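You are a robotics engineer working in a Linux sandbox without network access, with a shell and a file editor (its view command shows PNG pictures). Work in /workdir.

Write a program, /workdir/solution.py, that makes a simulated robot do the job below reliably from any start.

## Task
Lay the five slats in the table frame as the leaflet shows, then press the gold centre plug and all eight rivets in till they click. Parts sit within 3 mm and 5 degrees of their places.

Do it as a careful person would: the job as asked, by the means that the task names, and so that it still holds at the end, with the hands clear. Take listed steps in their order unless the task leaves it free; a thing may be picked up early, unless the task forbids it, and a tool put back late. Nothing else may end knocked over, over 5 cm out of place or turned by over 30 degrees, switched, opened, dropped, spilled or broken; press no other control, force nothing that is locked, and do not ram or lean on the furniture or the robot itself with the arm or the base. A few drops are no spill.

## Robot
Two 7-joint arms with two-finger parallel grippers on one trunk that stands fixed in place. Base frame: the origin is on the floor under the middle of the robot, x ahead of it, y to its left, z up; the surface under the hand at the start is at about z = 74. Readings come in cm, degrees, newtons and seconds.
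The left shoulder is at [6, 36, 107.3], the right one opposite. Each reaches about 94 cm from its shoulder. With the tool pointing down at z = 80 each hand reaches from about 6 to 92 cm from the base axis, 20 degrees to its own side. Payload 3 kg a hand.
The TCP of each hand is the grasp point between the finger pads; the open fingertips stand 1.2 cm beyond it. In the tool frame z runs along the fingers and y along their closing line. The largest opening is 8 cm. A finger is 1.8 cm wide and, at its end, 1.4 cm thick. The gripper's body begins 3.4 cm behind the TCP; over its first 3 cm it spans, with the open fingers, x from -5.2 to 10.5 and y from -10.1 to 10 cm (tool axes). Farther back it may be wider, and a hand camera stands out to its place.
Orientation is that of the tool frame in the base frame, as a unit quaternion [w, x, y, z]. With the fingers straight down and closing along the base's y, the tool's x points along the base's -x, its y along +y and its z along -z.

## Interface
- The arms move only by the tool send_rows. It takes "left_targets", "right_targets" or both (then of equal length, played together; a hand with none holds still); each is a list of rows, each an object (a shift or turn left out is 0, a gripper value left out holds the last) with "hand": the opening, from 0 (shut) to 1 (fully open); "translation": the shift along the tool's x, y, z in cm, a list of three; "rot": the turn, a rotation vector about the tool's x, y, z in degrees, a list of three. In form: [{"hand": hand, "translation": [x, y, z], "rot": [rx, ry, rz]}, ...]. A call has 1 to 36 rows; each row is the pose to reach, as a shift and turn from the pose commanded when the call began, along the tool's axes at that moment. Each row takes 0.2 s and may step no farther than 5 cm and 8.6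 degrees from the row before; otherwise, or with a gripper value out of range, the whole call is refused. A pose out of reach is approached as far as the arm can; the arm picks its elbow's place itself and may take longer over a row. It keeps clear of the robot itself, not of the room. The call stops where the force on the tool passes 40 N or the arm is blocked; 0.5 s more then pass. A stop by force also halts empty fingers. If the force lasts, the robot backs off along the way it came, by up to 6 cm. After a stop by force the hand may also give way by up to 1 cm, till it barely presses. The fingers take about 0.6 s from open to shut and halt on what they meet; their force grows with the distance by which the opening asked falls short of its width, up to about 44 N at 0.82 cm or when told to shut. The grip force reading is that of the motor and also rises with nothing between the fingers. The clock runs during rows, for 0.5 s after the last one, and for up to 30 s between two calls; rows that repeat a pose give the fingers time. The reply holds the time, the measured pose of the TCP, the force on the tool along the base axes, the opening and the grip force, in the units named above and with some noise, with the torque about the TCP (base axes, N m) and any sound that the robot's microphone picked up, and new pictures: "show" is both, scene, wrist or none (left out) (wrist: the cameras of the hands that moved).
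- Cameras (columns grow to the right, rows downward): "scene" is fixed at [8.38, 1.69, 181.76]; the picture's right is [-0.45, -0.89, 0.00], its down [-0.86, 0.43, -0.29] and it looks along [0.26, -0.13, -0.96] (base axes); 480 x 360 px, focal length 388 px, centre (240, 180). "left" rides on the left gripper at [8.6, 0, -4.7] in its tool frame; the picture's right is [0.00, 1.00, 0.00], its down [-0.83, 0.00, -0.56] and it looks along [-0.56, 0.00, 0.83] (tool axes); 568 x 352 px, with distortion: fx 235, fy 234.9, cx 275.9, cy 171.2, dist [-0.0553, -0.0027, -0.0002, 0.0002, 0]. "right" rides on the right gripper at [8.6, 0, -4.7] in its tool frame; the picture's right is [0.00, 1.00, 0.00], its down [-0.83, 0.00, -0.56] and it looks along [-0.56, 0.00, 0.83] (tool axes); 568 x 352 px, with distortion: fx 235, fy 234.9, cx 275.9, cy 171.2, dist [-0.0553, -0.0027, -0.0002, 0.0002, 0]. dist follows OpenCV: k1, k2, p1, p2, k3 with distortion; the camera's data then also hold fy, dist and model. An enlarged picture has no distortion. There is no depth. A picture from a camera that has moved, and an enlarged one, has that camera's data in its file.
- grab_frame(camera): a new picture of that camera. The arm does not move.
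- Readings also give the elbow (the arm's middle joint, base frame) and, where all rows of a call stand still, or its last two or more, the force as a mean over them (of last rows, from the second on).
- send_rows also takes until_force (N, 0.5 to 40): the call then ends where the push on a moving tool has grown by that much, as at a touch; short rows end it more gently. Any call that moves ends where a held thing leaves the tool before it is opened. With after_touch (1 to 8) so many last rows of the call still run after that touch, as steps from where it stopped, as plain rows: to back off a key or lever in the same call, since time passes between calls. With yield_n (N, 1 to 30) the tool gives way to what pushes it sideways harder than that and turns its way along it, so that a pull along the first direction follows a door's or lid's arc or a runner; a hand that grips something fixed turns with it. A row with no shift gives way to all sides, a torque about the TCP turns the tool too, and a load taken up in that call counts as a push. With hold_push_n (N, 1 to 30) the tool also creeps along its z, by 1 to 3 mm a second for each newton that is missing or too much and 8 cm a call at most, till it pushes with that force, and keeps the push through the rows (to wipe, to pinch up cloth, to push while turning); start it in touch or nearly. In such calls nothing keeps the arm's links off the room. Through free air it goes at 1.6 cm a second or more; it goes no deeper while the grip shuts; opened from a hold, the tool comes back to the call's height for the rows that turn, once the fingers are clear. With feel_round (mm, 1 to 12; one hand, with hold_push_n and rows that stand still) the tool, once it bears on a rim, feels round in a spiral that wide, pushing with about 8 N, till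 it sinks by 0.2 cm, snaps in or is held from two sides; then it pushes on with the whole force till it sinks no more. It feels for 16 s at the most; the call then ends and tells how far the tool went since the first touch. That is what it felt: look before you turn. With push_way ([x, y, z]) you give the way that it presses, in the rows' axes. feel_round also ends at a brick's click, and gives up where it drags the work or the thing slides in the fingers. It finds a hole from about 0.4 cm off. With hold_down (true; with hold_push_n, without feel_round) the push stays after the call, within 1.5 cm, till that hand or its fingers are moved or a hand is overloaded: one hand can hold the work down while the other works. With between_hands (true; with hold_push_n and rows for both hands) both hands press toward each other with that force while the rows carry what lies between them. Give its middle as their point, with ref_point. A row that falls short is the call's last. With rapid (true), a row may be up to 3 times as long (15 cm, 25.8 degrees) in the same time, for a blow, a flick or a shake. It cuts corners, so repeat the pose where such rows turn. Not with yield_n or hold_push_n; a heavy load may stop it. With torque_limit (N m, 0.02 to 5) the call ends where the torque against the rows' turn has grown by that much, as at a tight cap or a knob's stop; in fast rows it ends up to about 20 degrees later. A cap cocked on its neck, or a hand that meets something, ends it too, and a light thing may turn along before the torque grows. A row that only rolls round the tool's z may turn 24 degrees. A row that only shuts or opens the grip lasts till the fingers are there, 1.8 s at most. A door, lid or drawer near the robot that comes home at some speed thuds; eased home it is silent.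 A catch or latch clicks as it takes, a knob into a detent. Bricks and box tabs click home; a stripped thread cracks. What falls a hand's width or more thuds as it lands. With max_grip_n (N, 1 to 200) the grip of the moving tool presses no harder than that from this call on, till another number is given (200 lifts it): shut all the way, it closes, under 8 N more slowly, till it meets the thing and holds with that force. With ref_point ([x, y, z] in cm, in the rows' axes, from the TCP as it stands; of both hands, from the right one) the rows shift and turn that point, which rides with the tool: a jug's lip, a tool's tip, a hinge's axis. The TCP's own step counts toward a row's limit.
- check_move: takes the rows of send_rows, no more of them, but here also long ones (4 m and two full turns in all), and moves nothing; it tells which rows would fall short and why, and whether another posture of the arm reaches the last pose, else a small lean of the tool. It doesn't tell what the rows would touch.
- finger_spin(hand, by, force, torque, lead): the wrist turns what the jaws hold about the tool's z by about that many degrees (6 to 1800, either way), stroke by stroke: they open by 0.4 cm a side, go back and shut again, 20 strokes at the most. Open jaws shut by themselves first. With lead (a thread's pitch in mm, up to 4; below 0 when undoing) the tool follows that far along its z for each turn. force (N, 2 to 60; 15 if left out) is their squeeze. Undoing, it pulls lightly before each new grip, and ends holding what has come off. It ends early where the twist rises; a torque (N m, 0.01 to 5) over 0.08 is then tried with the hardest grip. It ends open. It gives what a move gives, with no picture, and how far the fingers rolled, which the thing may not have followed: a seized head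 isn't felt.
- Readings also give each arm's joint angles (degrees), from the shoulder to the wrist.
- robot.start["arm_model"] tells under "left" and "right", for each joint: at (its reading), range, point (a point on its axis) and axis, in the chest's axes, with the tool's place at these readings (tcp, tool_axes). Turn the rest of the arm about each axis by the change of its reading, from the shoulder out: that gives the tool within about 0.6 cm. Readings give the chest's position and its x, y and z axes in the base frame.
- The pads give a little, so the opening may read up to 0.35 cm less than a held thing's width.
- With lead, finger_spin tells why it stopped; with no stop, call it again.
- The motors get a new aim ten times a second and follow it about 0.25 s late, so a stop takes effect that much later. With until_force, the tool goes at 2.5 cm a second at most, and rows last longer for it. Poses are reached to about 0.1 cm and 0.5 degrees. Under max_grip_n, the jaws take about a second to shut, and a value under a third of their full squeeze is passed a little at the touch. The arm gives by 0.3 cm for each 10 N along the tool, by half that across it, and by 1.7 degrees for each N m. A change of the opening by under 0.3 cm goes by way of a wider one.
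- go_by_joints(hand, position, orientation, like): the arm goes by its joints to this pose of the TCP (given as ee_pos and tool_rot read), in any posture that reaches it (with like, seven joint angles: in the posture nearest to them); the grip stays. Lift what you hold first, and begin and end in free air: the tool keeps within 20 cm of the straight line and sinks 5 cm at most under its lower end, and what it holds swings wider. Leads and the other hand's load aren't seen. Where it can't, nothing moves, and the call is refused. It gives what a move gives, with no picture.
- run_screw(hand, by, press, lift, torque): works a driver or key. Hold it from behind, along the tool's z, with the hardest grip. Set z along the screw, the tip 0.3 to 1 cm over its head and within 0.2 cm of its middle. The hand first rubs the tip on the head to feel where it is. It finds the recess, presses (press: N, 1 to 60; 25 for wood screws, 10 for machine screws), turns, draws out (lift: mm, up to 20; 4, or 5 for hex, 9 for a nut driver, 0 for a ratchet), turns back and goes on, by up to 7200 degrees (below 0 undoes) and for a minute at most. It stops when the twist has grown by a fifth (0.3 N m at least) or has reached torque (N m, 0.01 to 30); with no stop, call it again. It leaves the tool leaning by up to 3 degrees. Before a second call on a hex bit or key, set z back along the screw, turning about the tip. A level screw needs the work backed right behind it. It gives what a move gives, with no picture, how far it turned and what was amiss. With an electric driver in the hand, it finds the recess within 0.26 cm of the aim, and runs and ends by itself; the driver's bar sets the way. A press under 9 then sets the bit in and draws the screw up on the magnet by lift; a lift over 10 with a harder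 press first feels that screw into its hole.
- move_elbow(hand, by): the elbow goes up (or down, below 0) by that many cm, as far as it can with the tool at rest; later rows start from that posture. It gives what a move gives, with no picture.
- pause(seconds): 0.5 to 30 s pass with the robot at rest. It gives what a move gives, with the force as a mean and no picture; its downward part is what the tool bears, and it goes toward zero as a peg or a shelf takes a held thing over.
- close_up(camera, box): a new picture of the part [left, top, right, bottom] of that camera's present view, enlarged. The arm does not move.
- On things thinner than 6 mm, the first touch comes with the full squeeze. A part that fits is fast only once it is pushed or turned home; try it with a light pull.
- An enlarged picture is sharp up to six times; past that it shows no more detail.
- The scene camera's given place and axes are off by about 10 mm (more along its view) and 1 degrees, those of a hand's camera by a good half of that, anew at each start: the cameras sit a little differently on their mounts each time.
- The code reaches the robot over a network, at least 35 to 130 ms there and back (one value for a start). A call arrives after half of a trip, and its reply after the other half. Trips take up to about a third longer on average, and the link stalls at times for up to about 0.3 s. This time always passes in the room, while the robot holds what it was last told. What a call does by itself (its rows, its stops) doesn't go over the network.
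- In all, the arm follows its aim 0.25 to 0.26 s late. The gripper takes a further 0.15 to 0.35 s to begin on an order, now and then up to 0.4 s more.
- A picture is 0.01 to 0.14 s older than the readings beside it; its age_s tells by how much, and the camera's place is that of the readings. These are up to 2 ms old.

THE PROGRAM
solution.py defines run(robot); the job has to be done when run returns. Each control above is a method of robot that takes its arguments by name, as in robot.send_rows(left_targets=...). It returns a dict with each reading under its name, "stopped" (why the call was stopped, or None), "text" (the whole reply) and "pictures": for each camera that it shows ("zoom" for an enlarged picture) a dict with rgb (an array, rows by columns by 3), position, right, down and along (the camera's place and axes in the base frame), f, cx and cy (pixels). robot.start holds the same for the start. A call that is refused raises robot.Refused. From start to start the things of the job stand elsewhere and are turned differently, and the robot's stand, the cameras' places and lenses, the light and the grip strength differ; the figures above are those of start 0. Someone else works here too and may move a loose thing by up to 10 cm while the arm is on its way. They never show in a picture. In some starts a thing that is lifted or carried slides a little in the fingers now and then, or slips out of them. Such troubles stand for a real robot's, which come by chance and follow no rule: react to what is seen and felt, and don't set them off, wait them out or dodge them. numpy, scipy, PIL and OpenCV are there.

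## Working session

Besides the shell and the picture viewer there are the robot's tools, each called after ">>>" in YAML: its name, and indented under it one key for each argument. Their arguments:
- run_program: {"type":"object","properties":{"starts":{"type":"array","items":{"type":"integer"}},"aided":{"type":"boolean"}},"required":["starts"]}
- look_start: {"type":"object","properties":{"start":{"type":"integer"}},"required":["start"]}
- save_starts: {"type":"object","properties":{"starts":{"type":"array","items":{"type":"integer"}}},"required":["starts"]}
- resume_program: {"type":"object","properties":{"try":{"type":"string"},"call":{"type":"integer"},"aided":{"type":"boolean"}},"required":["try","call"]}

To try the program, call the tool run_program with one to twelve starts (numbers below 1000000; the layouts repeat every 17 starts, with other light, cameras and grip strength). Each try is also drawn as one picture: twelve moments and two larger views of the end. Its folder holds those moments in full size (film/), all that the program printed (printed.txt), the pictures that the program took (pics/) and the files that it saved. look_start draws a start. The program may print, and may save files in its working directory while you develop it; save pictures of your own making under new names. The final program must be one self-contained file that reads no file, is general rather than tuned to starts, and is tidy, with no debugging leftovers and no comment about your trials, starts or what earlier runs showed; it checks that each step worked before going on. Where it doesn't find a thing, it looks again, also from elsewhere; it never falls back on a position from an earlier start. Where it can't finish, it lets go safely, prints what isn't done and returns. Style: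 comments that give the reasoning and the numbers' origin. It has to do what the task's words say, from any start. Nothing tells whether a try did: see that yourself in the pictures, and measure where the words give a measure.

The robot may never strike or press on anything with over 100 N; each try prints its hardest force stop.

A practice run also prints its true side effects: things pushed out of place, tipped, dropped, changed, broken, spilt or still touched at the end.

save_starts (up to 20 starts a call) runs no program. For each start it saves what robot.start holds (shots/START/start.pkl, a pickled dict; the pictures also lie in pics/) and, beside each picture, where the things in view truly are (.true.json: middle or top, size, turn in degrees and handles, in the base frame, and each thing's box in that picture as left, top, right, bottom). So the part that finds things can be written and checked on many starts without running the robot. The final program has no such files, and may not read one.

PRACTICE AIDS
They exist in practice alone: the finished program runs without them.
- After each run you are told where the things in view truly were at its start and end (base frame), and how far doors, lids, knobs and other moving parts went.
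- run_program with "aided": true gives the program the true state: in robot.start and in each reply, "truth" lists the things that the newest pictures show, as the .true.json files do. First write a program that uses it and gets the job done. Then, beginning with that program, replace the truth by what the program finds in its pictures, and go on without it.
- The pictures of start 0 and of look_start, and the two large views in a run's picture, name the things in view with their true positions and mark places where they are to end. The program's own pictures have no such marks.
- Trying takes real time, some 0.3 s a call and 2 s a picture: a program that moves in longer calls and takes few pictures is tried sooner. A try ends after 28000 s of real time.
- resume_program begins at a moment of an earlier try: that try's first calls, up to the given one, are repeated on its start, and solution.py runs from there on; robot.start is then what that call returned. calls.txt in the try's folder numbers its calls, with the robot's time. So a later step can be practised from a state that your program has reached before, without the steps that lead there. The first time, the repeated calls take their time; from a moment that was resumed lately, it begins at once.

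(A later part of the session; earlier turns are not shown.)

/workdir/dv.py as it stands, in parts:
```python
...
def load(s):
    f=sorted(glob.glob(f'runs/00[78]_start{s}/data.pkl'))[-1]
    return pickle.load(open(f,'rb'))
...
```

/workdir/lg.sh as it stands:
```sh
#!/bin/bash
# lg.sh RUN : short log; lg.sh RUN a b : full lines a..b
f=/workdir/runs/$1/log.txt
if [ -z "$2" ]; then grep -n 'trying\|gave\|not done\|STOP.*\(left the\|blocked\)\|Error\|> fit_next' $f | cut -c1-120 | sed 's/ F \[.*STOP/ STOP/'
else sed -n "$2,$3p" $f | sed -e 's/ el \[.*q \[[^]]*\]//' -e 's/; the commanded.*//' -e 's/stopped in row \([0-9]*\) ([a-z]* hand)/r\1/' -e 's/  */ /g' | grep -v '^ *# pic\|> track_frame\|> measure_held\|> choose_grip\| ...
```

```bash
cd /workdir && W=170 ./lg.sh 013_start0 560 745
```

```text
 . t449 r 10 [ 33.03 -39.76 85.16] y-31 l34 F [-0.2 0. -1. ] gap 8.01 
 . t450 r 1 [ 33.04 -39.73 86.53] y-31 l34 F [-0.7 0. 0. ] gap 8.01 
 . t454 r 18 [ 32.72 -36.81 85.26] y62 l30 F [-0.4 0.3 0. ] gap 8.01 
 > measure [v61, v62] plug P[ 29.31 -38.07 77.69] y0.4 l10.1
 < measure <plug P[ 29.29 -38.03 77.58] y0.2 l7.2 q0.75 f0> cpu 0.2
 < choose_grip [right, Grip(P[0. 0. 0.85] y-163.7 l24.0 open 4.2 c4.1)] cpu 3.5
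 > pick <plug P[ 29.29 -38.03 77.58] y0.2 l7.2 q0.82 f3> right Grip(P[0. 0. 0.85] y-163.7 l24.0 open 4.2 c4.1)
 . t459 r 1 [ 32.8 -36.75 86.45] y62 l30 F [-0.9 0.4 -0.4] gap 8.01 
 . t462 r 12 [ 29.83 -38. 82.32] y16 l31 F [ 0.3 -0.6 -0.1] gap 4.18 
 ~ fit 173 fit_pin [v63] n 102 share 0.78 0.78 d [ 0.02 0.02 -0. ] [-0. -0. -0.]
 . t464 r 3 [ 29.82 -38.08 79.97] y16 l31 F [-0.2 0.3 -0.2] gap 4.18 
 . t465 r 3 [ 29.71 -38.05 79.88] y16 l31 F [ 0.1 -0.2 0.4] gap 4.18 
 . t466 r 3 [ 29.76 -38. 79.97] y16 l31 F [-0.3 0.2 0.1] gap 4.18 
 . t467 r 3 [ 29.78 -37.94 79.9 ] y16 l31 F [-0.2 -0.2 -0.8] gap 4.18 
 . t470 r 10 [ 29.69 -37.9 78.32] y16 l31 F [0. 0. 0.] gap 4.18 uf4 
 . t472 r 5 [ 29.69 -37.9 78.33] y16 l31 F [ 0.3 -1. 0. ] gap 2.61 
 . t474 r 6 [ 30.06 -37.81 80.93] y15 l31 F [-0.3 -0.2 0.1] gap 2.61 
 < fetch right cpu 4.9
 > set_pin right
 > hover right 4.70 [1.50, 2.50, 1]
 . t478 r 16 [46.33 -7.99 85.61] y1 l24 F [ 0.6 -0.3 0. ] gap 2.61 
 ~ fit 174 measure_held [v64] n 67 share 0.55 0.35 d [-0.1 0.07 0. ] [-0.04 -0.06 0. ]
 ~ fit 175 measure_held [v64] n 77 share 0.64 0.51 d [-0.05 0.07 -0.14] [-0.01 -1.23 0. ]
 ~ fit 176 measure_held [v64] n 65 share 0.62 0.62 d [-0.03 0.08 0.05] [-0.02 0.52 -0. ]
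 ~ fit 177 measure_held [v64] n 68 share 0.59 0.36 d [-0.13 0.07 -0.27] [-0.04 -0.51 0. ]
 ~ fit 178 measure_held [v64] n 64 share 0.47 0.38 d [-0.05 0.05 -0.23] [-0.04 1.17 -0. ]
 ~ fit 179 measure_held [v64] n 72 share 0.78 0.52 d [-0.02 0.06 0.13] [-0.02 1.6 -0. ]
 ~ fit 180 measure_held [v64] n 80 share 0.21 0.30 d [ 0.01 -0.01 0.07] [ 0.01 0.43 -0. ]
 ~ fit 181 measure_held [v64] n 64 share 0.67 0.67 d [-0.1 0.08 -0.23] [-0.03 -0.05 -0. ]
 ~ fit 182 measure_held [v64] n 79 share 0.20 0.27 d [0.02 0.01 0.09] [-0.02 1.69 -0. ]
 ~ fit 183 measure_held [v64] n 62 share 0.48 0.48 d [ 0. 0.08 -0.19] [-0.02 -0.12 -0. ]
 ~ fit 184 measure_held [v64] n 71 share 0.17 0.26 d [ 0. 0. -0.03] [-0. 1.4 -0. ]
 ~ fit 185 measure_held [v64] n 73 share 0.77 0.61 d [0.08 0.06 0.05] [ 0.01 -4.85 0. ]
 ~ fit 186 measure_held [v64] n 68 share 0.78 0.78 d [-0.03 0.04 0.25] [-0.01 1.26 -0. ]
 ~ fit 187 measure_held [v64] n 71 share 0.79 0.52 d [-0.04 0.06 -0.15] [-0.03 1.11 -0. ]
 ~ fit 188 measure_held [v64] n 80 share 0.31 0.48 d [-0.01 0.01 0.03] [-0. -0.18 0. ]
 ~ fit 189 measure_held [v64] n 72 share 0.10 0.10 d [-0.03 0.01 -0.07] [0. 0.07 0. ]
 ~ fit 190 measure_held [v64] n 74 share 0.76 0.59 d [ 0.11 0.06 -0.23] [-0.03 -5.05 -0. ]
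 ~ fit 191 measure_held [v64] n 68 share 0.71 0.71 d [-0.04 0.04 -0.07] [-0.02 0.51 -0. ]
 ~ fit 192 measure_held [v64] n 87 share 0.29 0.28 d [ 0.02 0.04 -0.09] [-0.02 -1.53 -0. ]
 ~ fit 193 measure_held [v64] n 57 share 0.61 0.61 d [-0.03 0.04 0.1 ] [-0.01 0.53 0. ]
 ~ fit 194 measure_held [v64] n 77 share 0.17 0.22 d [ 0.01 -0.01 0.04] [0.02 1.37 0. ]
 ~ fit 195 measure_held [v64] n 70 share 0.20 0.15 d [0.02 0.03 0.04] [-0.01 -0.88 -0. ]
 ~ fit 196 measure_held [v64] n 73 share 0.33 0.40 d [ 0.02 -0.04 0.05] [ 0.01 -4.56 0. ]
 ~ fit 197 measure_held [v64] n 89 share 0.22 0.26 d [-0. -0.03 -0.04] [ 0.08 -0.38 0. ]
 ~ fit 198 measure_held [v64] n 58 share 0.48 0.48 d [-0.11 0.03 -0.21] [-0.01 0.24 0. ]
 ~ fit 199 measure_held [v64] n 85 share 0.31 0.49 d [0. 0. 0.09] [ 0.04 0.15 -0. ]
 ~ fit 200 measure_held [v64] n 75 share 0.11 0.11 d [-0.01 -0. -0.03] [-0. -0.03 0. ]
 ~ fit 201 measure_held [v64] n 86 share 0.33 0.33 d [-0. -0.03 -0.21] [0.02 2. 0. ]
 ~ fit 202 measure_held [v64] n 54 share 0.56 0.56 d [-0.01 0.07 -0.19] [-0.01 -0.37 -0. ]
 ~ fit 203 measure_held [v64] n 90 share 0.31 0.52 d [0.09 0.01 0.14] [0. 2.15 0. ]
 ~ fit 204 measure_held [v64] n 87 share 0.43 0.39 d [ 0.02 -0.01 -0.09] [-0.08 -3.12 0. ]
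 ~ fit 205 measure_held [v64] n 61 share 0.95 0.95 d [0.02 0.05 0.3 ] [0.01 1.23 0. ]
 < measure_held None P[-0.49 0.04 1.14] y-158.3 l46.8 axis [41.75 0.1 ] cpu 0.8
 . t480 move_elbow r 0 [46.33 -7.99 85.62] y1 l24 F [-0.1 0.8 -0.4] gap 2.61 
 . t482 r 9 [46.45 -8. 86.03] y1 l47 F [0.7 0.5 0.1] gap 2.61 
 ~ fit 206 measure_held [v65] n 62 share 0.92 0.92 d [-0.02 0.02 0.01] [0. 0.95 0. ]
 < measure_held None P[-0.5 0.05 1.15] y-158.7 l45.8 axis [41.09 0.1 ] cpu 0.0
 < hover [Place[0. 0. 1.8], P[0. 0. 2.05] y-15.0 l0.0, v65] cpu 1.3
 > find_hole v65 Place[0. 0. 1.8]
 ~ fit 207 find_hole [v65] n 9 share 0.90 0.90 d [ 0. -0. 0.] [0. 0. 0.]
 !! find_hole the hole in the long slat is not where it was
 !! set_pin the hole in the long slat is not where it was
trying again: the hole in the long slat is not where it was
 > recover
 . t483 r 2 [46.45 -8.01 86.41] y1 l47 F [-1.2 0. -0.3] gap 2.61 
 > find_frame_again right
 . t485 move_elbow r 0 [46.44 -8.01 86.41] y1 l47 F [-0.4 -0.2 0. ] gap 2.61 
 . t487 r 11 [ 44.35 -6.46 107.05] y15 l24 F [ 0. -0.1 -0.6] gap 2.61 
 . t491 r 14 [ 44.42 -15.95 105.93] y75 l10 F [ 0.6 -0.3 -0.3] gap 2.61 
 ~ fit 208 track_frame [v66, v67] n 1024 share 0.80 0.80 d [0.02 0.01 0. ] [ 0. 0. -0.19]
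 ~ fit 209 track_frame [v66, v67] n 101 share 0.97 0.97 d [-0.02 0.05 0. ] [0. 0. 0.]
 < track_frame None P[46.05 -8. 78.43] y-0.2 l0.0 cpu 0.3
 > set_pin right
 > hover right 4.70 [1.50, 2.50, 1]
 . t496 r 17 [46.57 -7.88 86.19] y0 l46 F [ 0.6 0.3 -1.1] gap 2.61 
 ~ fit 210 measure_held [v68] n 62 share 0.87 0.87 d [ 0.01 0. -0.01] [0. 0.74 0. ]
 ~ fit 211 measure_held [v68] n 71 share 0.92 0.92 d [-0.03 -0.01 -0.03] [-0.01 2.09 -0. ]
 ~ fit 212 measure_held [v68] n 64 share 0.89 0.89 d [-0.03 0.01 0. ] [ 0.01 -1.02 -0. ]
 ~ fit 213 measure_held [v68] n 62 share 0.47 0.47 d [-0. 0.02 -0.02] [0. 0.15 0. ]
 ~ fit 214 measure_held [v68] n 74 share 0.99 0.99 d [ 0.23 0.02 -0.3 ] [ 0.01 0.55 -0. ]
 < measure_held None P[0.07 0.08 0.85] y-158.9 l45.3 axis [40.71 0.11] cpu 0.1
 < hover [Place[0. 0. 1.8], P[0. 0. 2.05] y-15.0 l0.0, v68] cpu 0.4
 > find_hole v68 Place[0. 0. 1.8]
 ~ fit 215 find_hole [v68] n 6 share 0.60 0.60 d [-0. -0.05 0. ] [0. 0. 0.]
 !! find_hole the hole in the long slat is not where it was
 !! set_pin the hole in the long slat is not where it was
trying again: the hole in the long slat is not where it was
 > recover
 . t498 r 2 [46.42 -7.93 86.5 ] y0 l46 F [-0.4 -0.7 -0.4] gap 2.61 
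 > find_frame_again right
 . t499 move_elbow r 0 [46.42 -7.92 86.5 ] y0 l46 F [-0.5 0.7 0. ] gap 2.61 
 . t502 r 11 [ 44.31 -6.31 107.09] y15 l25 F [0.6 0. 0.5] gap 2.61 
 . t505 r 14 [ 44.41 -15.81 105.91] y75 l10 F [ 0.1 -0.8 -0.5] gap 2.61 
 ~ fit 216 track_frame [v69, v70] n 1024 share 0.79 0.79 d [-0.01 -0.04 0. ] [ 0. 0. -0.06]
 ~ fit 217 track_frame [v69, v70] n 93 share 0.99 0.99 d [-0.02 0.03 0. ] [0. 0. 0.]
 < track_frame None P[46.02 -8.01 78.43] y-0.1 l0.0 cpu 0.3
 > set_pin right
 > hover right 4.70 [1.50, 2.50, 1]
 . t510 r 17 [46.55 -7.93 85.52] y0 l45 F [-0.7 0. -0.2] gap 2.61 
 ~ fit 218 measure_held [v71] n 73 share 0.97 0.97 d [ 0.03 -0. -0.02] [ 0.01 -0.02 -0. ]
 < measure_held None P[0.1 0.08 0.83] y-158.9 l45.3 axis [40.72 0.12] cpu 0.0
 < hover [Place[0. 0. 1.8], P[0. 0. 2.65] y-15.0 l0.0, v71] cpu 0.4
 > find_hole v71 Place[0. 0. 1.8]
 ~ fit 219 find_hole [v71] n 6 share 0.60 0.60 d [ 0. -0.05 0. ] [0. 0. 0.]
 !! find_hole the hole in the long slat is not where it was
 !! set_pin the hole in the long slat is not where it was
trying again: the hole in the long slat is not where it was
 > recover
 . t512 r 3 [46.57 -7.92 86.54] y0 l45 F [ 0.2 0.1 -0.6] gap 2.61 
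 > set_down right P[ 29.29 -38.03 77.58] y0.2 l7.2
 . t516 r 16 [ 29.86 -37.9 80.02] y16 l52 F [-0.2 0.4 -0.5] gap 2.61 
 . t519 r 16 [ 29.99 -37.83 78.15] y16 l52 F [-0.7 -0.3 0.1] gap 2.61 uf3 STOP r15: the force on the tool changed by as much as was asked
 . t521 r 4 [ 29.99 -37.83 78.15] y16 l52 F [0.8 0.1 0.1] gap 3.63 
 . t523 r 6 [ 30. -37.87 80.64] y16 l52 F [ 0. -0.2 -0.4] gap 3.63 
 > find_frame_again right
 . t524 r 2 [ 30.08 -37.85 86.46] y16 l52 F [-0.2 0.4 -0.5] gap 3.63 
 . t528 r 16 [ 44.39 -6.21 107.1 ] y15 l25 F [ 0.1 0. -0.3] gap 7.97 
 . t532 r 14 [ 44.51 -15.89 105.74] y75 l10 F [0.2 0.3 0.2] gap 7.97 
 ~ fit 220 track_frame [v72, v73] n 1098 share 0.86 0.87 d [ 0.03 -0.03 0. ] [ 0. 0. -0.1]
 ~ fit 221 track_frame [v72, v73] n 100 share 1.00 1.00 d [-0.02 0.04 0. ] [0. 0. 0.]
 < track_frame None P[46.02 -8. 78.43] y-0.1 l0.0 cpu 0.3
 > fetch plug
 . t537 r 14 [ 33.28 -37.43 85.12] y31 l33 F [ 0.7 0.4 -0.2] gap 7.97 
 . t538 r 1 [ 33.37 -37.47 86.45] y31 l33 F [ 0.2 -0.1 0.2] gap 7.97 
 . t542 r 18 [ 31.91 -40.08 85.4 ] y-62 l31 F [ 0. 0.1 -0.6] gap 7.97 
 > measure [v74, v75] plug P[ 29.28 -37.95 77.73] y0.4 l7.0
 !! fetch the plug is not where it was
trying again: the plug is not where it was
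 > recover
 . t544 r 3 [ 31.98 -40.1 86.5 ] y-62 l31 F [ 0.6 -0.6 0.7] gap 7.97 
 > scan right [ 29.28 -37.95 75.06] [17, 17] -15
 . t550 r 26 [ 27.48 -53.16 85.89] y87 l28 F [0.2 0.3 0.8] gap 7.97 
 . t552 r 1 [ 27.47 -53.14 86.64] y87 l28 F [-0.4 -0.2 0.1] gap 7.97 
 . t553 move_elbow r 0 [ 27.47 -53.15 86.63] y87 l28 F [-0.3 0.2 -0.6] gap 7.97 
 . t558 r 21 [ 33.2 -38.79 90.08] y-31 l34 F [-0.1 0.1 -0.6] gap 7.97 
 . t563 r 21 [ 38.91 -36.23 89.97] y77 l28 F [-0.3 0.1 -0.4] gap 7.97 
 . t566 r 11 [ 35.07 -45.43 87.36] y104 l20 F [ 0.1 -0.2 0.1] gap 7.97 
 !! scan no place to look from
 !! recover no place to look from
trying again: no place to look from
 > recover
 . t568 r 2 [ 35.07 -45.43 87.36] y104 l20 F [ 0.2 -0.1 0.2] gap 7.97 
 > scan right [ 29.28 -37.95 75.06] [17, 17] 0
 . t571 r 9 [ 27.42 -53.14 85.79] y87 l28 F [ 1.2 0. -0.2] gap 7.97 
 . t572 r 1 [ 27.51 -53.07 86.58] y87 l28 F [-0.2 -1.2 0.9] gap 7.97 
 . t573 move_elbow r 0 [ 27.5 -53.07 86.57] y87 l28 F [-0.8 0.6 0.6] gap 7.97 
 . t578 r 21 [ 33.28 -38.69 90.14] y-31 l34 F [0.7 0.5 0. ] gap 7.97 
 . t584 r 21 [ 38.96 -36.29 89.97] y78 l28 F [0.9 1. 0.1] gap 7.97 
 . t587 r 11 [ 35.15 -45.47 87.54] y104 l20 F [-0.4 -0.1 -0.3] gap 7.97 
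 !! scan no place to look from
 !! recover no place to look from
trying again: no place to look from
 !! fit_next a plug could not be fitted
gave up: a plug could not be fitted
```

```bash
cd /workdir && W=200 ./lg.sh 013_start6 25 84 | grep -v "^ *\. t\|~ fit"; sed -n '25,84p' runs/013_start6/log.txt | grep '^ *<[a-z ]* P\[' | tail -16; W=170 ./lg.sh 013_start6 311 326; cat shots/6/pics/*scene.true.json | python3 -c "
import json,sys
for t in json.load(sys.stdin): print({k:v for k,v in t.items() if k!='box'})" | cut -c1-220
```

```text
 < scan None P[87.95 -3.92 73.96] y2.7 l0.0
 > calibrate_camera right
 < calibrate_camera None P[55.98 -2.95 78.5 ] y0.2 l0.0 wb [1.06 1. 0.98] cpu 2.4
 > scan right [ 60.03 -34.99 75.06] [26, 30] 0
 < scan None P[87.95 -3.92 73.96] y2.7 l0.0
> fit_next long slat
      <rivet P[44.36 41.98 76.55] y0.0 l1.1 q0.87 f0>
      <rivet P[46.45 46.59 76.53] y0.0 l0.9 q0.87 f0> cpu 18.8
      <long slat P[55.99 17.22 76.45] y0.1 l0.7 q0.96 f0>
      <short slat P[53.07 31.93 76.43] y0.5 l1.7 q0.94 f0>
      <middling slat P[55.95 24.25 76.49] y0.2 l3.0 q0.91 f0>
      <rivet P[69.88 32.92 77.62] y-0.0 l1.2 q0.92 f0>
      <rivet P[70.04 39.21 77.72] y-0.0 l1.2 q0.89 f0>
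      <rivet P[44.36 41.98 76.55] y0.0 l1.1 q0.87 f0>
      <rivet P[46.45 46.59 76.53] y0.0 l0.9 q0.87 f0>
      <middling slat P[ 56.   -23.15  76.48] y-179.8 l0.1 q0.98 f0>
      <short slat P[ 56.02 -30.13  76.46] y-179.8 l0.1 q0.98 f0>
      <plug P[ 81.84 -34.54  75.42] y4.8 l32.8 q0.80 f0>
      <rivet P[ 69.02 -40.1   77.66] y0.0 l0.9 q0.96 f0>
      <rivet P[ 39.49 -25.28  77.69] y0.0 l1.4 q0.95 f0>
      <rivet P[ 44.04 -41.38  77.66] y0.1 l0.7 q0.94 f0>
      <rivet P[ 52.55 -47.13  76.55] y-0.0 l0.5 q0.91 f0> cpu 13.1
> fit_next short slat
 > fetch short slat
 . t292 r 15 [ 51.98 -47.09 105.44] y0 l0 F [-0.5 -0.6 0.6] gap 7.99 
 . t293 move_elbow l 0 [ 51.96 40.96 105.4 ] y0 l0 F [ 0.3 -0.8 -0.2] gap 8.01 
 . t296 l 11 [49.86 27. 92.75] y29 l9 F [-0.5 0.4 -0.2] gap 8.01 
 . t299 l 12 [47.35 33.15 92.83] y-15 l0 F [-0.3 0.1 0.6] gap 8.01 
 > measure [v45, v46] short slat P[53.07 31.93 76.43] y0.5 l1.7
 ~ fit 63 fit_slat [v45, v46] n 306 share 1.00 1.00 d [ 0.01 -0.03 -0.03] [ 1.81 -0.12 0.04]
 ~ fit 64 fit_slat [v45, v46] n 402 share 0.99 0.98 d [ 0. -0. 0.01] [ 0.15 0.04 -0.01]
 < measure <short slat P[53.09 31.9 76.41] y0.5 l0.3 q0.99 f0> cpu 0.1
 !! fetch there is no room to grip the short slat
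trying again: there is no room to grip the short slatTraceback (most recent call last):
  File "<string>", line 3, in <module>
    for t in json.load(sys.stdin): print({k:v for k,v in t.items() if k!='box'})
                                                         ^^^^^^^
AttributeError: 'str' object has no attribute 'items'
```

```bash
cd /workdir && W=170 ./lg.sh 013_start4 702 864 | grep -v "~ fit.*measure_held"
```

```text
> fit_next rivet
 > fetch rivet
 . t480 r 2 [ 51.3 -13.35 86.41] y0 l0 F [-0.1 0.6 0.8] gap 0.00 
 . t483 r 11 [ 35.75 -31.42 87.25] y-31 l24 F [ 0.3 -0.2 0.4] gap 8.01 
 . t488 r 16 [ 35.42 -31.12 87.17] y46 l24 F [ 0.4 0.4 -0.3] gap 8.01 
 > measure [v63, v64] rivet P[ 32.99 -31.98 77.69] y0.0 l2.1
 < measure <rivet P[ 32.93 -31.98 77.76] y-0.1 l0.4 q0.90 f0> cpu 0.2
 < choose_grip [right, Grip(P[0. 0. 0.85] y180.0 l16.0 open 2.8 c2.3)] cpu 3.9
 > pick <rivet P[ 32.93 -31.98 77.76] y-0.1 l0.4 q0.82 f1> right Grip(P[0. 0. 0.85] y180.0 l16.0 open 2.8 c2.3)
 . t496 r 13 [ 33.1 -31.93 82.67] y-0 l16 F [-1.1 -0.3 -0.7] gap 2.84 
 ~ fit 266 fit_pin [v65] n 76 share 0.78 0.67 d [-0.06 0.01 0. ] [-0. -0. 0.01]
 . t497 r 3 [ 33.07 -31.94 80.21] y-0 l16 F [-0.2 0.1 -0.3] gap 2.84 
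 . t498 r 3 [ 33.13 -31.81 80.28] y-0 l16 F [-0.4 0.3 0.1] gap 2.84 
 . t499 r 3 [ 33.1 -31.94 80.3 ] y-0 l16 F [ 0.2 1. -0.4] gap 2.84 
 . t500 r 3 [ 33.12 -31.94 80.2 ] y-0 l16 F [ 0.4 0.3 -0.7] gap 2.84 
 . t503 r 11 [ 33.22 -32. 78.53] y-0 l16 F [-0.6 -0.5 0.2] gap 2.84 uf4 
 . t505 r 5 [ 33.22 -32.01 78.53] y-0 l16 F [-0.4 0.1 0. ] gap 1.27 
 . t507 r 6 [ 33.15 -32. 81.31] y-0 l16 F [-0.1 0.8 0.1] gap 1.27 
 < fetch right cpu 5.1
 > set_pin right
 > hover right 4.70 [1.50, 2.50, 1]
 . t510 r 11 [ 41.31 -19.13 85.77] y-0 l16 F [-0.5 0.4 1.3] gap 1.27 
 < measure_held None P[0.04 0.04 0.91] y179.9 l26.4 axis [25.51 -0.41] cpu 0.1
 . t512 r 6 [ 41.34 -19.06 85.72] y-0 l26 F [-0.4 -0.6 -0.2] gap 1.27 
 < measure_held None P[0.02 0.03 0.92] y180.0 l25.2 axis [24.35 -0.58] cpu 0.0
 < hover [Place[ -5.2 -11. 1.8], P[ -5.2 -11. 2.25] y-0.0 l0.0, v67] cpu 1.0
 > find_hole v67 Place[ -5.2 -11. 1.8]
 ~ fit 271 find_hole [v67] n 44 share 1.00 1.00 d [ 0.04 -0.14 0. ] [0. 0. 0.]
 < find_hole [ -5.24 -11.06 1.4 ] cpu 0.0
 . t514 r 3 [ 41.19 -19.04 83.53] y-0 l25 F [ 0.3 -0.3 0. ] gap 1.27 
 . t515 r 3 [ 41.24 -19. 83.58] y-0 l25 F [-0.2 0.1 -0.2] gap 1.27 
 . t517 r 13 [ 41.28 -18.98 83.25] y-0 l25 F [-0.4 -0.2 -0.7] gap 1.27 uf4 STOP r6: the force on the tool changed by as much as was asked
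 . t518 r 3 [ 40.99 -18.95 83.7 ] y0 l25 F [-1. 0.8 -0.1] gap 1.27 
 . t519 r 3 [ 41.09 -19.01 83.57] y0 l25 F [-0.4 0.4 0.7] gap 1.27 
 . t520 r 13 [ 41.13 -19.03 83.27] y0 l25 F [-0.5 0.5 0.5] gap 1.27 uf4 STOP r5: the force on the tool changed by as much as was asked
 . t522 r 3 [ 41.39 -19.06 83.73] y0 l25 F [ 0.2 0.4 -0.1] gap 1.27 
 . t523 r 3 [ 41.31 -19.01 83.68] y0 l25 F [0.8 0.2 0.3] gap 1.27 
 . t525 r 13 [ 41.36 -19. 83.21] y0 l25 F [ 0.3 -0.1 0.6] gap 1.27 uf4 STOP r7: the force on the tool changed by as much as was asked
 !! set_pin the rivet does not go into the slat
trying again: the rivet does not go into the slat
 > recover
 . t527 r 7 [ 41.22 -18.93 86.46] y0 l25 F [-0.1 0.5 0.3] gap 1.27 
 > set_pin right
 > hover right 4.70 [1.50, 2.50, 1]
 . t529 r 5 [ 41.21 -18.94 85.81] y0 l25 F [-0.2 0.3 0.2] gap 1.27 
 < measure_held None P[-0. 0.03 0.93] y180.0 l24.3 axis [23.58 -0.65] cpu 0.0
 < hover [Place[ -5.2 -11. 1.8], P[ -5.2 -11. 2.25] y-0.0 l0.0, v68] cpu 0.5
 > find_hole v68 Place[ -5.2 -11. 1.8]
 ~ fit 273 find_hole [v68] n 47 share 1.00 1.00 d [0.02 0. 0. ] [0. 0. 0.]
 < find_hole [ -5.24 -11.06 1.4 ] cpu 0.0
 . t530 r 3 [ 41.06 -18.95 83.6 ] y0 l24 F [0. 0.3 0.5] gap 1.27 
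 . t531 r 3 [ 41.15 -18.99 83.66] y0 l24 F [-0.3 0.2 -0.8] gap 1.27 
 . t533 r 13 [ 41.15 -19.02 83.27] y0 l24 F [ 0.2 -0.7 0. ] gap 1.27 uf4 STOP r7: the force on the tool changed by as much as was asked
 . t534 r 3 [ 41.02 -18.93 83.65] y0 l24 F [ 0.5 -0.7 -0.4] gap 1.27 
 . t536 r 13 [ 41.01 -19. 83.29] y0 l24 F [ 0.2 -0.1 -0.3] gap 1.27 uf4 STOP r6: the force on the tool changed by as much as was asked
 . t537 r 3 [ 41.34 -18.95 83.68] y0 l24 F [ 0.6 0.5 -0.4] gap 1.27 
 . t539 r 13 [ 41.33 -18.96 83.23] y0 l24 F [ 0.2 -0.8 0.8] gap 1.27 uf4 STOP r6: the force on the tool changed by as much as was asked
 !! set_pin the rivet does not go into the slat
trying again: the rivet does not go into the slat
 > recover
 . t541 r 7 [ 41.37 -18.84 86.42] y0 l24 F [-0.3 0.4 -0.9] gap 1.27 
 > set_pin right
 > hover right 4.70 [1.50, 2.50, 1]
 . t543 r 5 [ 41.15 -18.88 85.86] y0 l24 F [ 0.6 -0.1 -0.4] gap 1.27 
 < measure_held None P[-0.02 0.02 0.94] y-180.0 l24.3 axis [23.55 -0.7 ] cpu 0.3
 < hover [Place[ -5.2 -11. 1.8], P[ -5.2 -11. 2.25] y-0.0 l0.0, v69] cpu 0.8
 > find_hole v69 Place[ -5.2 -11. 1.8]
 ~ fit 288 find_hole [v69] n 47 share 1.00 1.00 d [-0.03 -0.03 0. ] [0. 0. 0.]
 < find_hole [ -5.24 -11.06 1.4 ] cpu 0.0
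 . t544 r 3 [ 41.16 -18.94 83.71] y0 l24 F [ 0.1 -0.4 0.6] gap 1.27 
 . t546 r 13 [ 41.14 -18.96 83.28] y0 l24 F [-0.2 0.2 -0.4] gap 1.27 uf4 STOP r6: the force on the tool changed by as much as was asked
 . t548 r 3 [ 41.14 -18.93 83.66] y0 l24 F [0.3 1.1 0.6] gap 1.27 
 . t549 r 3 [ 41.03 -19.1 83.61] y0 l24 F [-0.4 0.4 -0.3] gap 1.27 
 . t550 r 3 [ 40.95 -19.04 83.64] y0 l24 F [-0.2 -0.6 0.6] gap 1.27 
 . t551 r 3 [ 41.09 -19.01 83.72] y0 l24 F [0.5 0.5 0.7] gap 1.27 
 . t553 r 14 [ 41.11 -18.97 83.27] y0 l24 F [ 0.3 -0.4 0.5] gap 1.27 uf4 STOP r7: the force on the tool changed by as much as was asked
 . t554 r 3 [ 41.34 -18.99 83.67] y0 l24 F [ 0.4 -0.7 -0.6] gap 1.27 
 . t556 r 13 [ 41.34 -19. 83.23] y0 l24 F [-0.3 0.7 0.4] gap 1.27 uf4 STOP r6: the force on the tool changed by as much as was asked
 !! set_pin the rivet does not go into the slat
trying again: the rivet does not go into the slat
 > recover
 . t558 r 7 [ 41.32 -18.9 86.45] y0 l24 F [-0.2 0. 0.1] gap 1.27 
 > set_down right P[ 32.93 -31.98 77.76] y-0.1 l0.4
 . t561 r 11 [ 33.22 -31.84 80.56] y-0 l24 F [0.3 0.1 0.8] gap 1.27 
 . t564 r 16 [ 33.18 -31.93 78.53] y-0 l24 F [-0.8 0.3 0.8] gap 1.27 uf3 
 . t566 r 4 [ 33.23 -31.89 78.54] y-0 l24 F [ 0.1 0.5 -0.4] gap 2.17 
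 . t568 r 6 [ 33.22 -31.93 81.1 ] y-0 l24 F [ 0. 0.1 -0.4] gap 2.17 
 > fetch rivet
 . t569 r 2 [ 33.19 -32. 86.58] y-0 l24 F [ 0.7 0.2 -0.1] gap 2.17 
 . t572 r 13 [ 54.73 -50.8 87.35] y45 l0 F [1.2 0. 0.7] gap 8.00 
 . t576 r 12 [ 55.48 -48.97 87.28] y-1 l6 F [-0.2 -0.2 -0.6] gap 8.00 
 > measure [v70, v71] rivet P[ 56.13 -49.84 77.6 ] y-0.0 l1.5
 < measure <rivet P[ 56.11 -49.85 77.67] y0.0 l0.2 q0.91 f0> cpu 0.2
 < choose_grip [right, Grip(P[0. 0. 0.85] y180.0 l0.0 open 2.8 c0.0)] cpu 1.7
 > pick <rivet P[ 56.11 -49.85 77.67] y0.0 l0.2 q0.74 f1> right Grip(P[0. 0. 0.85] y180.0 l0.0 open 2.8 c0.0)
 . t579 move_elbow r 0 [ 55.48 -48.97 87.28] y-1 l6 F [-0.4 0. 0.3] gap 8.00 
 . t581 r 6 [ 56.12 -49.85 82.48] y-0 l0 F [ 0.4 0.2 -0.4] gap 2.77 
 ~ fit 289 fit_pin [v72] n 86 share 0.95 0.94 d [ 0.04 0. -0. ] [0. 0. 0.01]
 . t582 r 3 [ 56.04 -49.89 80.12] y-0 l0 F [1. 0.5 0.3] gap 2.77 
 . t585 r 11 [ 56.06 -49.83 78.56] y-0 l0 F [-0.9 0.2 0.8] gap 2.77 uf4 
 . t587 r 5 [ 56.06 -49.83 78.56] y-0 l0 F [1.4 0.7 0.1] gap 1.27 
 . t589 r 6 [ 56.02 -49.79 81.14] y-0 l0 F [ 0.1 -0.5 -0.6] gap 1.27 
 < fetch right cpu 2.9
 > set_pin right
 > hover right 4.70 [1.50, 2.50, 1]
 . t590 move_elbow r 0 [ 56.01 -49.78 81.11] y-0 l0 F [ 0.3 -0.4 0.7] gap 1.27 
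 . t594 r 16 [ 40.79 -18.89 85.82] y0 l1 F [-0.9 -0.5 -0.6] gap 1.27 
 < measure_held None P[-0.08 -0.01 0.89] y179.8 l0.5 axis [0.12 0.47] cpu 0.0
 < hover [Place[ -5.2 -11. 1.8], P[ -5.2 -11. 2.05] y-0.0 l0.0, v73] cpu 0.4
 > find_hole v73 Place[ -5.2 -11. 1.8]
 ~ fit 291 find_hole [v73] n 83 share 1.00 1.00 d [0.04 0. 0. ] [0. 0. 0.]
 < find_hole [ -5.24 -11.06 1.4 ] cpu 0.0
 . t595 r 3 [ 40.74 -18.97 83.66] y-0 l1 F [-0.5 0.4 0.1] gap 1.27 
 . t598 r 13 [ 40.69 -18.96 82.41] y-0 l1 F [-0.3 -0.4 0.1] gap 1.27 uf4 
 . t599 r 1 [ 40.75 -18.87 82.26] y-0 l1 F [-0.4 -0.1 -0.3] gap 1.27 
 . t602 r 11 [ 40.76 -18.88 81.39] y-0 l0 F [-0.2 -1.1 1.3] gap 1.27 uf4 
 . t604 r 4 [ 40.76 -18.88 81.39] y-0 l1 F [-0.1 0. 0.4] gap 2.18 
 . t606 r 6 [ 40.66 -18.78 83.89] y-0 l1 F [-0.1 -0.7 -1. ] gap 2.18 
 > press Place[ -5.2 -11. 1.8]
 . t606 r 1 [ 40.67 -18.81 86.38] y-0 l1 F [ 0. -0.1 0. ] gap 2.18 
 . t608 r 4 [ 40.81 -18.83 84.37] y-0 l0 F [-0.5 -0.6 -0.4] gap 0.00 
 . t609 r 3 [ 40.82 -18.86 82.95] y-0 l0 F [-0.6 0.4 0. ] gap 0.00 
 . t613 HEARD ['snap'] r 20 [ 40.79 -18.8 82.05] y-0 l0 F [ 0.6 0.1 -0.8] gap 0.00 uf6 STOP r15: the force on the tool changed by as much as was asked
 . t614 r 2 [ 40.74 -18.9 82.53] y-0 l0 F [ 0.1 0.3 -0.3] gap 0.00 
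> fit_next rivet
```

```bash
cd /workdir && W=170 ./lg.sh 013_start4 1061 1160 | grep -v "~ fit.*measure_held" | cut -c1-140 | head -70; grep -n "measure_held \[v6[5-9]" runs/013_start4/log.txt; python3 vw.py 013_start4 a.png 3 v65 v66 v67 f267 f268 f270
```

```text
> fit_next rivet
 > fetch rivet
 . t827 l 19 [ 51.81 36.05 105.69] y0 l0 F [-0.3 0. -0.8] gap 0.01 
 . t831 r 15 [ 35.73 -31.55 86.87] y-31 l24 F [0.9 0. 0.1] gap 8.00 
 . t835 r 16 [ 35.33 -31.26 86.89] y46 l24 F [-0.1 0.4 0.1] gap 8.00 
 > measure [v90, v91] rivet P[ 32.81 -31.92 77.66] y-0.2 l0.3
 !! fetch the rivet is not where it was
trying again: the rivet is not where it was
 > recover
 . t837 r 2 [ 35.33 -31.26 86.89] y46 l24 F [0. 0.2 0.1] gap 8.00 
 > scan right [ 32.81 -31.92 75.09] [17, 17] 0
 . t840 r 14 [ 33.7 -46.84 86.9 ] y102 l28 F [0. 0.3 0.2] gap 8.00 
 . t846 r 24 [ 37.47 -31.05 91.22] y-32 l33 F [ 0.2 0.1 -0.6] gap 8.00 
 . t851 r 20 [ 41.3 -32.18 91.42] y76 l21 F [-1.2 -0.2 0.4] gap 8.00 
 . t854 r 10 [ 38.58 -39.68 88.93] y104 l19 F [ 0.3 -0.8 0.3] gap 8.00 
 . t860 r 22 [ 31.78 -23.02 91.32] y-17 l33 F [ 0.2 0.1 -0.9] gap 8.00 
 < scan None P[78.99 -4.61 73.99] y-6.8 l0.0
 > fetch rivet
 . t868 r 14 [ 36.19 -30.1 85.26] y45 l20 F [-0.2 0.1 -0.4] gap 8.00 
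 . t869 r 1 [ 36.09 -30.03 86.31] y45 l20 F [-0.1 -0.1 0. ] gap 8.00 
 . t873 r 17 [ 36.57 -30.03 85.23] y-45 l15 F [ 0.7 0. -0.4] gap 8.00 
 > measure [v97, v98] rivet P[ 34.86 -31.6 75.87] y-38.9 l78.6
 < measure <rivet P[ 34.86 -31.61 75.98] y-30.5 l78.8 q0.94 f0> cpu 0.2
 < choose_grip [right, Grip(P[0. 0. 1.2] y-167.5 l50.0 open 2.8 c8.2)] cpu 19.5
 > pick <rivet P[ 34.86 -31.61 75.98] y-30.5 l78.8 q0.92 f1> right Grip(P[0. 0. 1.2] y-167.5 l50.0 open 2.8 c8.2)
 . t894 r 1 [ 36.55 -30.02 86.32] y-45 l15 F [ 0.4 0.5 -0.6] gap 8.00 
 . t896 r 12 [ 35.56 -31.53 80.94] y5 l29 F [ 0.4 -0.1 0.4] gap 2.85 
 ~ fit 304 fit_pin [v99] n 98 share 0.73 0.74 d [-0.11 0.21 -0. ] [-0. 0. -0.]
 . t898 r 3 [ 35.56 -31.54 78.5 ] y5 l29 F [-0.7 0. -0.5] gap 2.85 
 . t899 r 3 [ 35.52 -31.55 78.57] y5 l29 F [-0.1 0.3 -0.3] gap 2.85 
 . t900 r 3 [ 35.46 -31.55 78.54] y5 l29 F [ 0.1 0.3 -0.1] gap 2.85 
 . t903 r 10 [ 35.46 -31.53 76.88] y5 l29 F [ 0.4 0.8 -0.2] gap 2.85 uf4 
 . t905 r 5 [ 35.46 -31.53 76.9 ] y5 l29 F [ 0.5 0.4 -0.1] gap 1.22 
 . t906 r 5 [ 35.44 -31.63 79.54] y5 l29 F [ 0.5 -0.3 -0.5] gap 1.22 
 < fetch right cpu 20.8
 > set_pin right
 > hover right 4.70 [1.50, 2.50, 1]
 . t915 r 26 [ 40.25 -13.86 85.76] y23 l50 F [-0.4 0.3 -0.4] gap 1.22 
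 < measure_held None P[0.08 0.01 1.13] y-167.7 l47.9 axis [-42.52 0.31] cpu 0.0
 < hover [Place[-5.2 -5.5 1.8], P[-5.2 -5.5 2.25] y15.0 l0.0, v100] cpu 0.5
 > find_hole v100 Place[-5.2 -5.5 1.8]
 ~ fit 306 find_hole [v100] n 155 share 0.80 0.88 d [-0.02 -0.03 0. ] [0. 0. 0.]
 < find_hole [-5.17 -5.51 1.4 ] cpu 0.0
 . t916 r 3 [ 40.35 -13.75 83.68] y23 l48 F [0.4 0.6 0.2] gap 1.22 
 . t917 r 3 [ 40.26 -13.85 83.68] y23 l48 F [-1.1 0.2 0.4] gap 1.22 
 . t918 r 3 [ 40.18 -13.79 83.63] y23 l48 F [-0.1 0. -0.2] gap 1.22 
 . t922 r 13 [ 40.2 -13.8 82.35] y23 l48 F [ 0. 0.5 -0.1] gap 1.22 uf4 
 . t922 r 1 [ 40.2 -13.8 82.15] y23 l48 F [-0.4 -0.2 0.4] gap 1.22 
 . t925 r 9 [ 40.15 -13.87 81.53] y23 l48 F [-0.4 0.2 -0.8] gap 1.22 uf4 
 . t927 r 4 [ 40.15 -13.87 81.53] y23 l48 F [ 0.6 0. -0.4] gap 2.20 
 . t928 r 6 [ 40.19 -13.81 83.98] y23 l48 F [ 0.1 0.8 -0.2] gap 2.20 
 > press Place[-5.2 -5.5 1.8]
 . t930 r 1 [ 40.21 -13.78 86.29] y23 l48 F [-0.5 -0.1 0.8] gap 2.20 
 . t931 move_elbow r 0 [ 40.25 -13.81 86.29] y23 l48 F [0. 0.2 0.7] gap 2.20 
 . t934 r 12 [ 40.88 -13.57 84.48] y-0 l0 F [ 0.5 0.8 -0.8] gap 0.00 
 . t935 r 3 [ 40.88 -13.54 82.92] y-0 l0 F [-0.1 -0.4 1. ] gap 0.00 
 . t939 HEARD ['snap'] r 20 [ 40.92 -13.5 82.06] y-0 l0 F [-0.1 -0.1 0.1] gap 0.00 uf6 STOP r14: the force on the tool changed by as much as
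 . t940 r 2 [ 40.89 -13.49 82.54] y-0 l0 F [ 0.3 -0.7 0. ] gap 0.00 
. t942 move_elbow r 0 [ 40.87 -13.46 82.56] y-0 l0 F [-0.2 -0.8 0.7] gap 0.00 
. t946 r 19 [ 52.03 -52.04 105.46] y-0 l0 F [ 0.3 0.3 -0.2] gap 0.00 
730:    ~ fit 267 measure_held [v66] n 52 share 0.83 0.85 d [-0.04 -0.01  0.08] [ 0.12 -0.6   0.  ]
731:    ~ fit 268 measure_held [v66] n 57 share 0.56 0.66 d [ 0.02 -0.    0.02] [-0.01 -1.29  0.  ]
732:    ~ fit 269 measure_held [v66] n 42 share 0.93 0.93 d [-0.    0.    0.08] [-0.27  1.6  -0.  ]
737:    ~ fit 270 measure_held [v67] n 45 share 0.93 0.94 d [-0.03 -0.01  0.02] [-0.2   1.28  0.  ]
761:    ~ fit 272 measure_held [v68] n 45 share 0.91 0.92 d [-0.02 -0.01  0.01] [-0.08  0.85  0.  ]
783:    ~ fit 274 measure_held [v69] n 46 share 0.89 0.90 d [-0.02 -0.    0.01] [-0.05  0.04  0.  ]
784:    ~ fit 275 measure_held [v69] n 56 share 0.88 0.89 d [-0.01  0.   -0.01] [-0.16 -2.94 -0.  ]
785:    ~ fit 276 measure_held [v69] n 31 share 0.77 0.60 d [ 0.05 -0.01 -0.04] [-0.01  1.74  0.  ]
786:    ~ fit 277 measure_held [v69] n 44 share 0.52 0.50 d [ 0.   -0.    0.08] [0.  0.5 0. ]
787:    ~ fit 278 measure_held [v69] n 43 share 0.84 0.83 d [-0.06 -0.01 -0.16] [-0.01  0.06  0.  ]
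788:    ~ fit 279 measure_held [v69] n 49 share 0.88 0.88 d [0.05 0.01 0.16] [-0.08  2.03 -0.  ]
789:    ~ fit 280 measure_held [v69] n 58 share 0.22 0.20 d [0.   0.01 0.  ] [ 0.01  0.97 -0.  ]
790:    ~ fit 281 measure_held [v69] n 28 share 0.14 0.15 d [-0.02 -0.   -0.08] [ 0.02  0.54 -0.  ]
791:    ~ fit 282 measure_held [v69] n 56 share 0.20 0.16 d [-0.    0.03 -0.03] [-0.09 -0.22  0.  ]
792:    ~ fit 283 measure_held [v69] n 28 share 0.75 0.48 d [-0.09 -0.02 -0.15] [-0.01 -0.85  0.  ]
793:    ~ fit 284 measure_held [v69] n 44 share 0.32 0.33 d [-0.03  0.02 -0.1 ] [-0.04 -1.44  0.  ]
794:    ~ fit 285 measure_held [v69] n 55 share 0.84 0.81 d [0.   0.   0.16] [-0.04 -0.61 -0.  ]
795:    ~ fit 286 measure_held [v69] n 31 share 0.42 0.32 d [ 0.05 -0.01  0.18] [ 0.04  1.06 -0.  ]
796:    ~ fit 287 measure_held [v69] n 49 share 0.73 0.73 d [ 0.02  0.01 -0.11] [-0.07  2.04 -0.  ]
```

View /workdir/my/a.png

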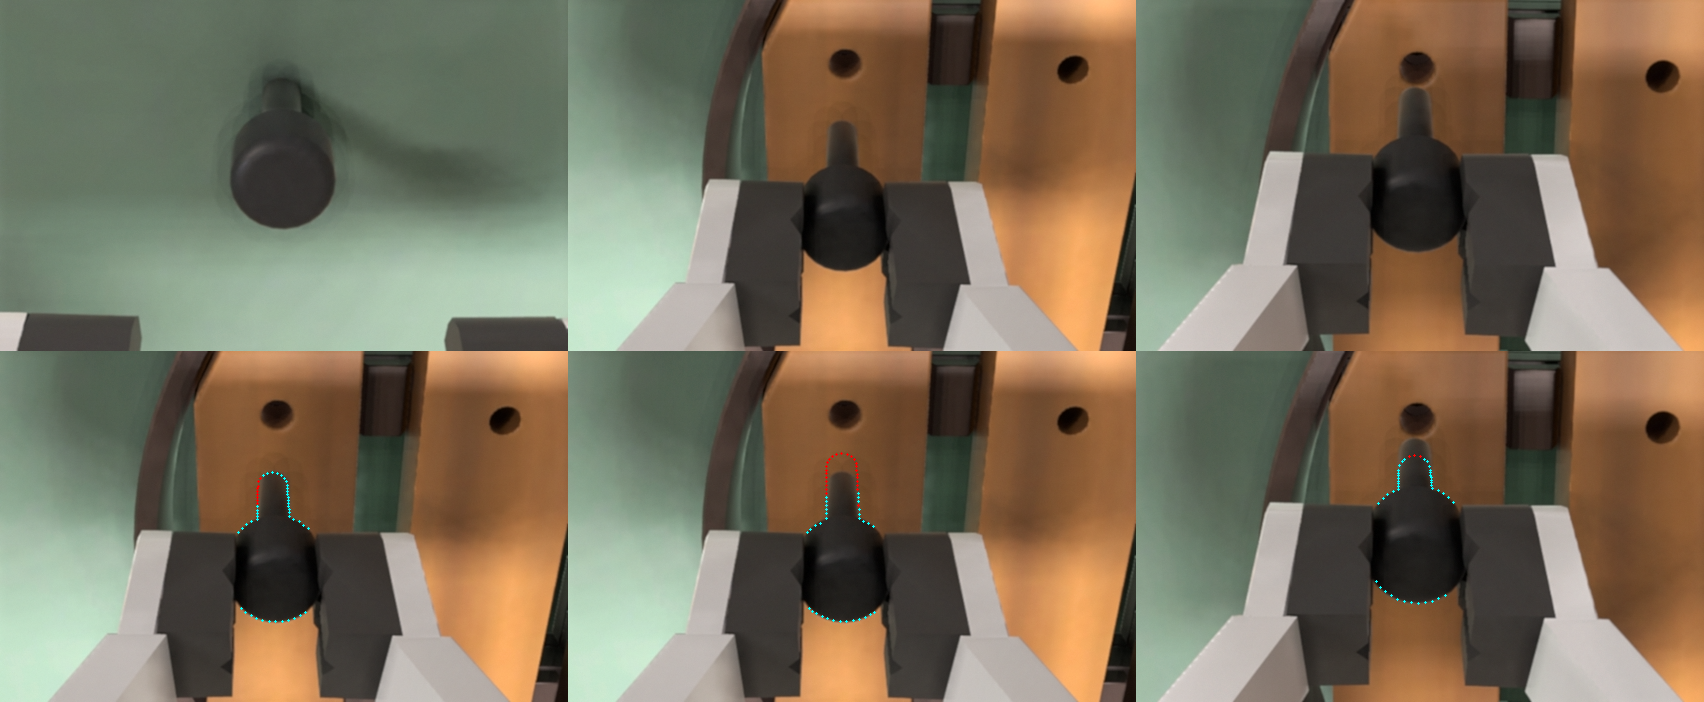

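```bash
cd /workdir && W=150 ./lg.sh 013_start15 392 420 | grep -v "fit.*measure_held"; echo ...; W=150 ./lg.sh 013_start15 585 606 | grep -v "fit.*measure_held"; echo; W=150 ./lg.sh 013_start1 995 1008; grep -n "plug" runs/013_start1/log.txt | cut -c1-130 | head -20
```

```text
 . t267 r 14 [ 50.46 -13.94 82.6 ] y0 l0 F [ 0.3 -0.7 -0.4] gap 3.96 
 < measure_held None P[4.26 0.03 0.24] y0.3 l0.2 axis [-0.19 -0.05] cpu 0.0
 < hover [Place[ 0. -11. 1.4], P[ -0. -11. 3.4] y180.0 l0.0, v42] cpu 0.3
 ~ fit 159 track_frame [v42] n 130 share 0.98 0.99 d [-0.01 0.03 0. ] [ 0. 0. -0.17]
 ~ fit 160 track_frame [v42] n 5 share 0.10 0.10 d [0.03 0. 0. ] [0. 0. 0.]
 < track_frame None P[46.01 -3.05 78.44] y-0.1 l0.0 cpu 0.1
 !! lay_slat the table frame is not where it was
trying again: the table frame is not where it was
 > recover
 . t269 r 7 [ 50.39 -14.08 86.48] y0 l0 F [ 0.2 -0.1 0.3] gap 3.96 
 > set_down right P[ 45.99 -30.2 76.41] y179.9 l0.1
 . t272 r 13 [ 50.25 -30.2 78.72] y0 l0 F [ 0. 0.3 -1.9] gap 3.96 
 . t276 r 16 [ 50.24 -30.2 76.68] y0 l0 F [-1. 0.1 -0.6] gap 3.96 uf3 
 . t278 r 4 [ 50.24 -30.2 76.69] y0 l0 F [-1. 0.7 -0.5] gap 4.84 
 . t279 r 6 [ 50.23 -30.19 79.17] y0 l0 F [ 0. 1.3 -0.6] gap 4.84 
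 > find_frame_again right
 . t281 r 4 [ 50.19 -30.29 86.47] y0 l0 F [ 0.5 -0.5 -0.6] gap 4.84 
 . t285 r 15 [ 42.69 -3.68 108.58] y-0 l20 F [-0.9 0.1 -0.5] gap 8.02 
 . t289 r 14 [ 42.92 -14.45 106.29] y59 l7 F [-0.5 -0.6 0. ] gap 8.02 
 ~ fit 161 track_frame [v43, v44] n 730 share 0.97 0.97 d [0.04 0.03 0. ] [ 0. 0. -0.16]
 ~ fit 162 track_frame [v43, v44] n 495 share 0.94 0.94 d [-0.03 0.03 0. ] [ 0. 0. -0.02]
 < track_frame None P[46.01 -3. 78.44] y-0.2 l0.0 cpu 0.3
...
 < measure_held None P[4.25 0.01 0.19] y0.2 l0.3 axis [-0.25 -0.08] cpu 0.3
 < hover [Place[ 0. -11. 1.4], P[ 0. -11. 3.4] y180.0 l0.0, v54] cpu 0.5
 ~ fit 264 track_frame [v54] n 142 share 0.87 0.87 d [0.04 0.06 0. ] [ 0. 0. -0.13]
 ~ fit 265 track_frame [v54] n 0 share 0.00 0.00 d [0. 0. 0.] [0. 0. 0.]
 < track_frame None P[45.95 -3.09 78.44] y-0.1 l0.0 cpu 0.1
 !! lay_slat the table frame is not where it was
trying again: the table frame is not where it was
 > recover
 . t365 r 7 [ 50.36 -14.07 86.43] y-0 l0 F [ 0.3 0.4 -0.6] gap 3.94 
 > set_down right P[ 45.81 -30.21 76.4 ] y180.0 l0.2
 . t368 r 13 [ 50.1 -30.21 78.62] y0 l0 F [ 0.3 0.8 -0.2] gap 3.94 
 . t372 r 16 [ 50.05 -30.24 76.65] y0 l0 F [0.1 0.3 1.3] gap 3.94 uf3 
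 . t374 r 4 [ 50.05 -30.24 76.62] y0 l0 F [-1. -0.6 0.4] gap 4.85 
 . t376 r 6 [ 50.05 -30.2 79.11] y0 l0 F [ 0.5 0.5 -0.7] gap 4.85 
 > find_frame_again right
 . t377 r 4 [ 50.06 -30.23 86.44] y0 l0 F [ 0. -0.9 -0.2] gap 4.85 
 . t381 r 15 [ 42.72 -3.71 108.55] y-0 l20 F [ 0.1 -0.8 0.5] gap 7.99 

> fit_next rivet
 > fetch rivet
 . t990 l 2 [55.72 12.53 86.4 ] y0 l0 F [ 0.4 -0.8 -0.9] gap 0.00 
 . t993 l 11 [53.91 20.78 85.44] y45 l10 F [0. 0.5 0.8] gap 8.01 
 . t994 l 1 [53.9 20.77 86.37] y45 l10 F [-0.1 -1. -0.4] gap 8.01 
 . t997 l 13 [51.92 21.1 85.27] y-15 l0 F [-0.1 0. -0.1] gap 8.01 
 > measure [v126, v127] rivet P[53.67 21.07 75.87] y-42.1 l78.0
 < measure <rivet P[53.65 21.05 75.83] y-38.4 l79.3 q0.78 f0> cpu 0.3
 !! fetch there is no room to grip the rivet
trying again: there is no room to grip the rivet
438:> fit_next plug
439: > fetch plug
440:  > search plug
511:   !! search no plug is to be found
512:  !! fetch no plug is to be found
513:trying again: no plug is to be found
516: > fetch plug
517:  > search plug
562:      <plug P[ 62.29 -30.48  77.38] y7.4 l32.9 q0.64 f0>
571:  > measure [v86, v87] plug P[ 62.29 -30.48  77.38] y7.4 l32.9
572:  < measure <plug P[ 62.38 -30.37  77.66] y-0.1 l5.1 q0.79 f0>  cpu 0.2
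573:  > choose_grip <plug P[ 62.38 -30.37  77.66] y-0.1 l5.1 q0.64 f1> .
575:  > pick <plug P[ 62.38 -30.37  77.66] y-0.1 l5.1 q0.64 f1> right Grip(P[0.  0.  1.2] y90.0 l0.0 open 4.2 c1.4)
```

```bash
cd /workdir && python3 vw.py 013_start1 a.png 3 v126 v127 v86 v87 v16 v18 && python3 vw.py 013_start15 b.png 2 v42 v54; python3 - <<'E'
import json,glob
for s in range(17):
    T={}
    for f in glob.glob(f'/workdir/shots/{s}/pics/*.true.json'):
        j=json.load(open(f))
        for t in (j['things'] if isinstance(j,dict) and 'things' in j else j):
            if isinstance(t,dict): T[(t['name'],tuple(t.get('middle') or t.get('top')))]=t
    if s==0: print(list(j.keys()) if isinstance(j,dict) else '', list(T.values())[0])
    print(s, '; '.join('%s %s'%(k[0].split()[0][:3]+k[0].split()[-1][:3],','.join('%.0f'%c for c in k[1][:2])+'/%.1f'%k[1][2]) for k in sorted(T) if 'board' not in k[0]))
E
```

```text
Traceback (most recent call last):
  File "<stdin>", line 7, in <module>
TypeError: 'NoneType' object is not iterable
```

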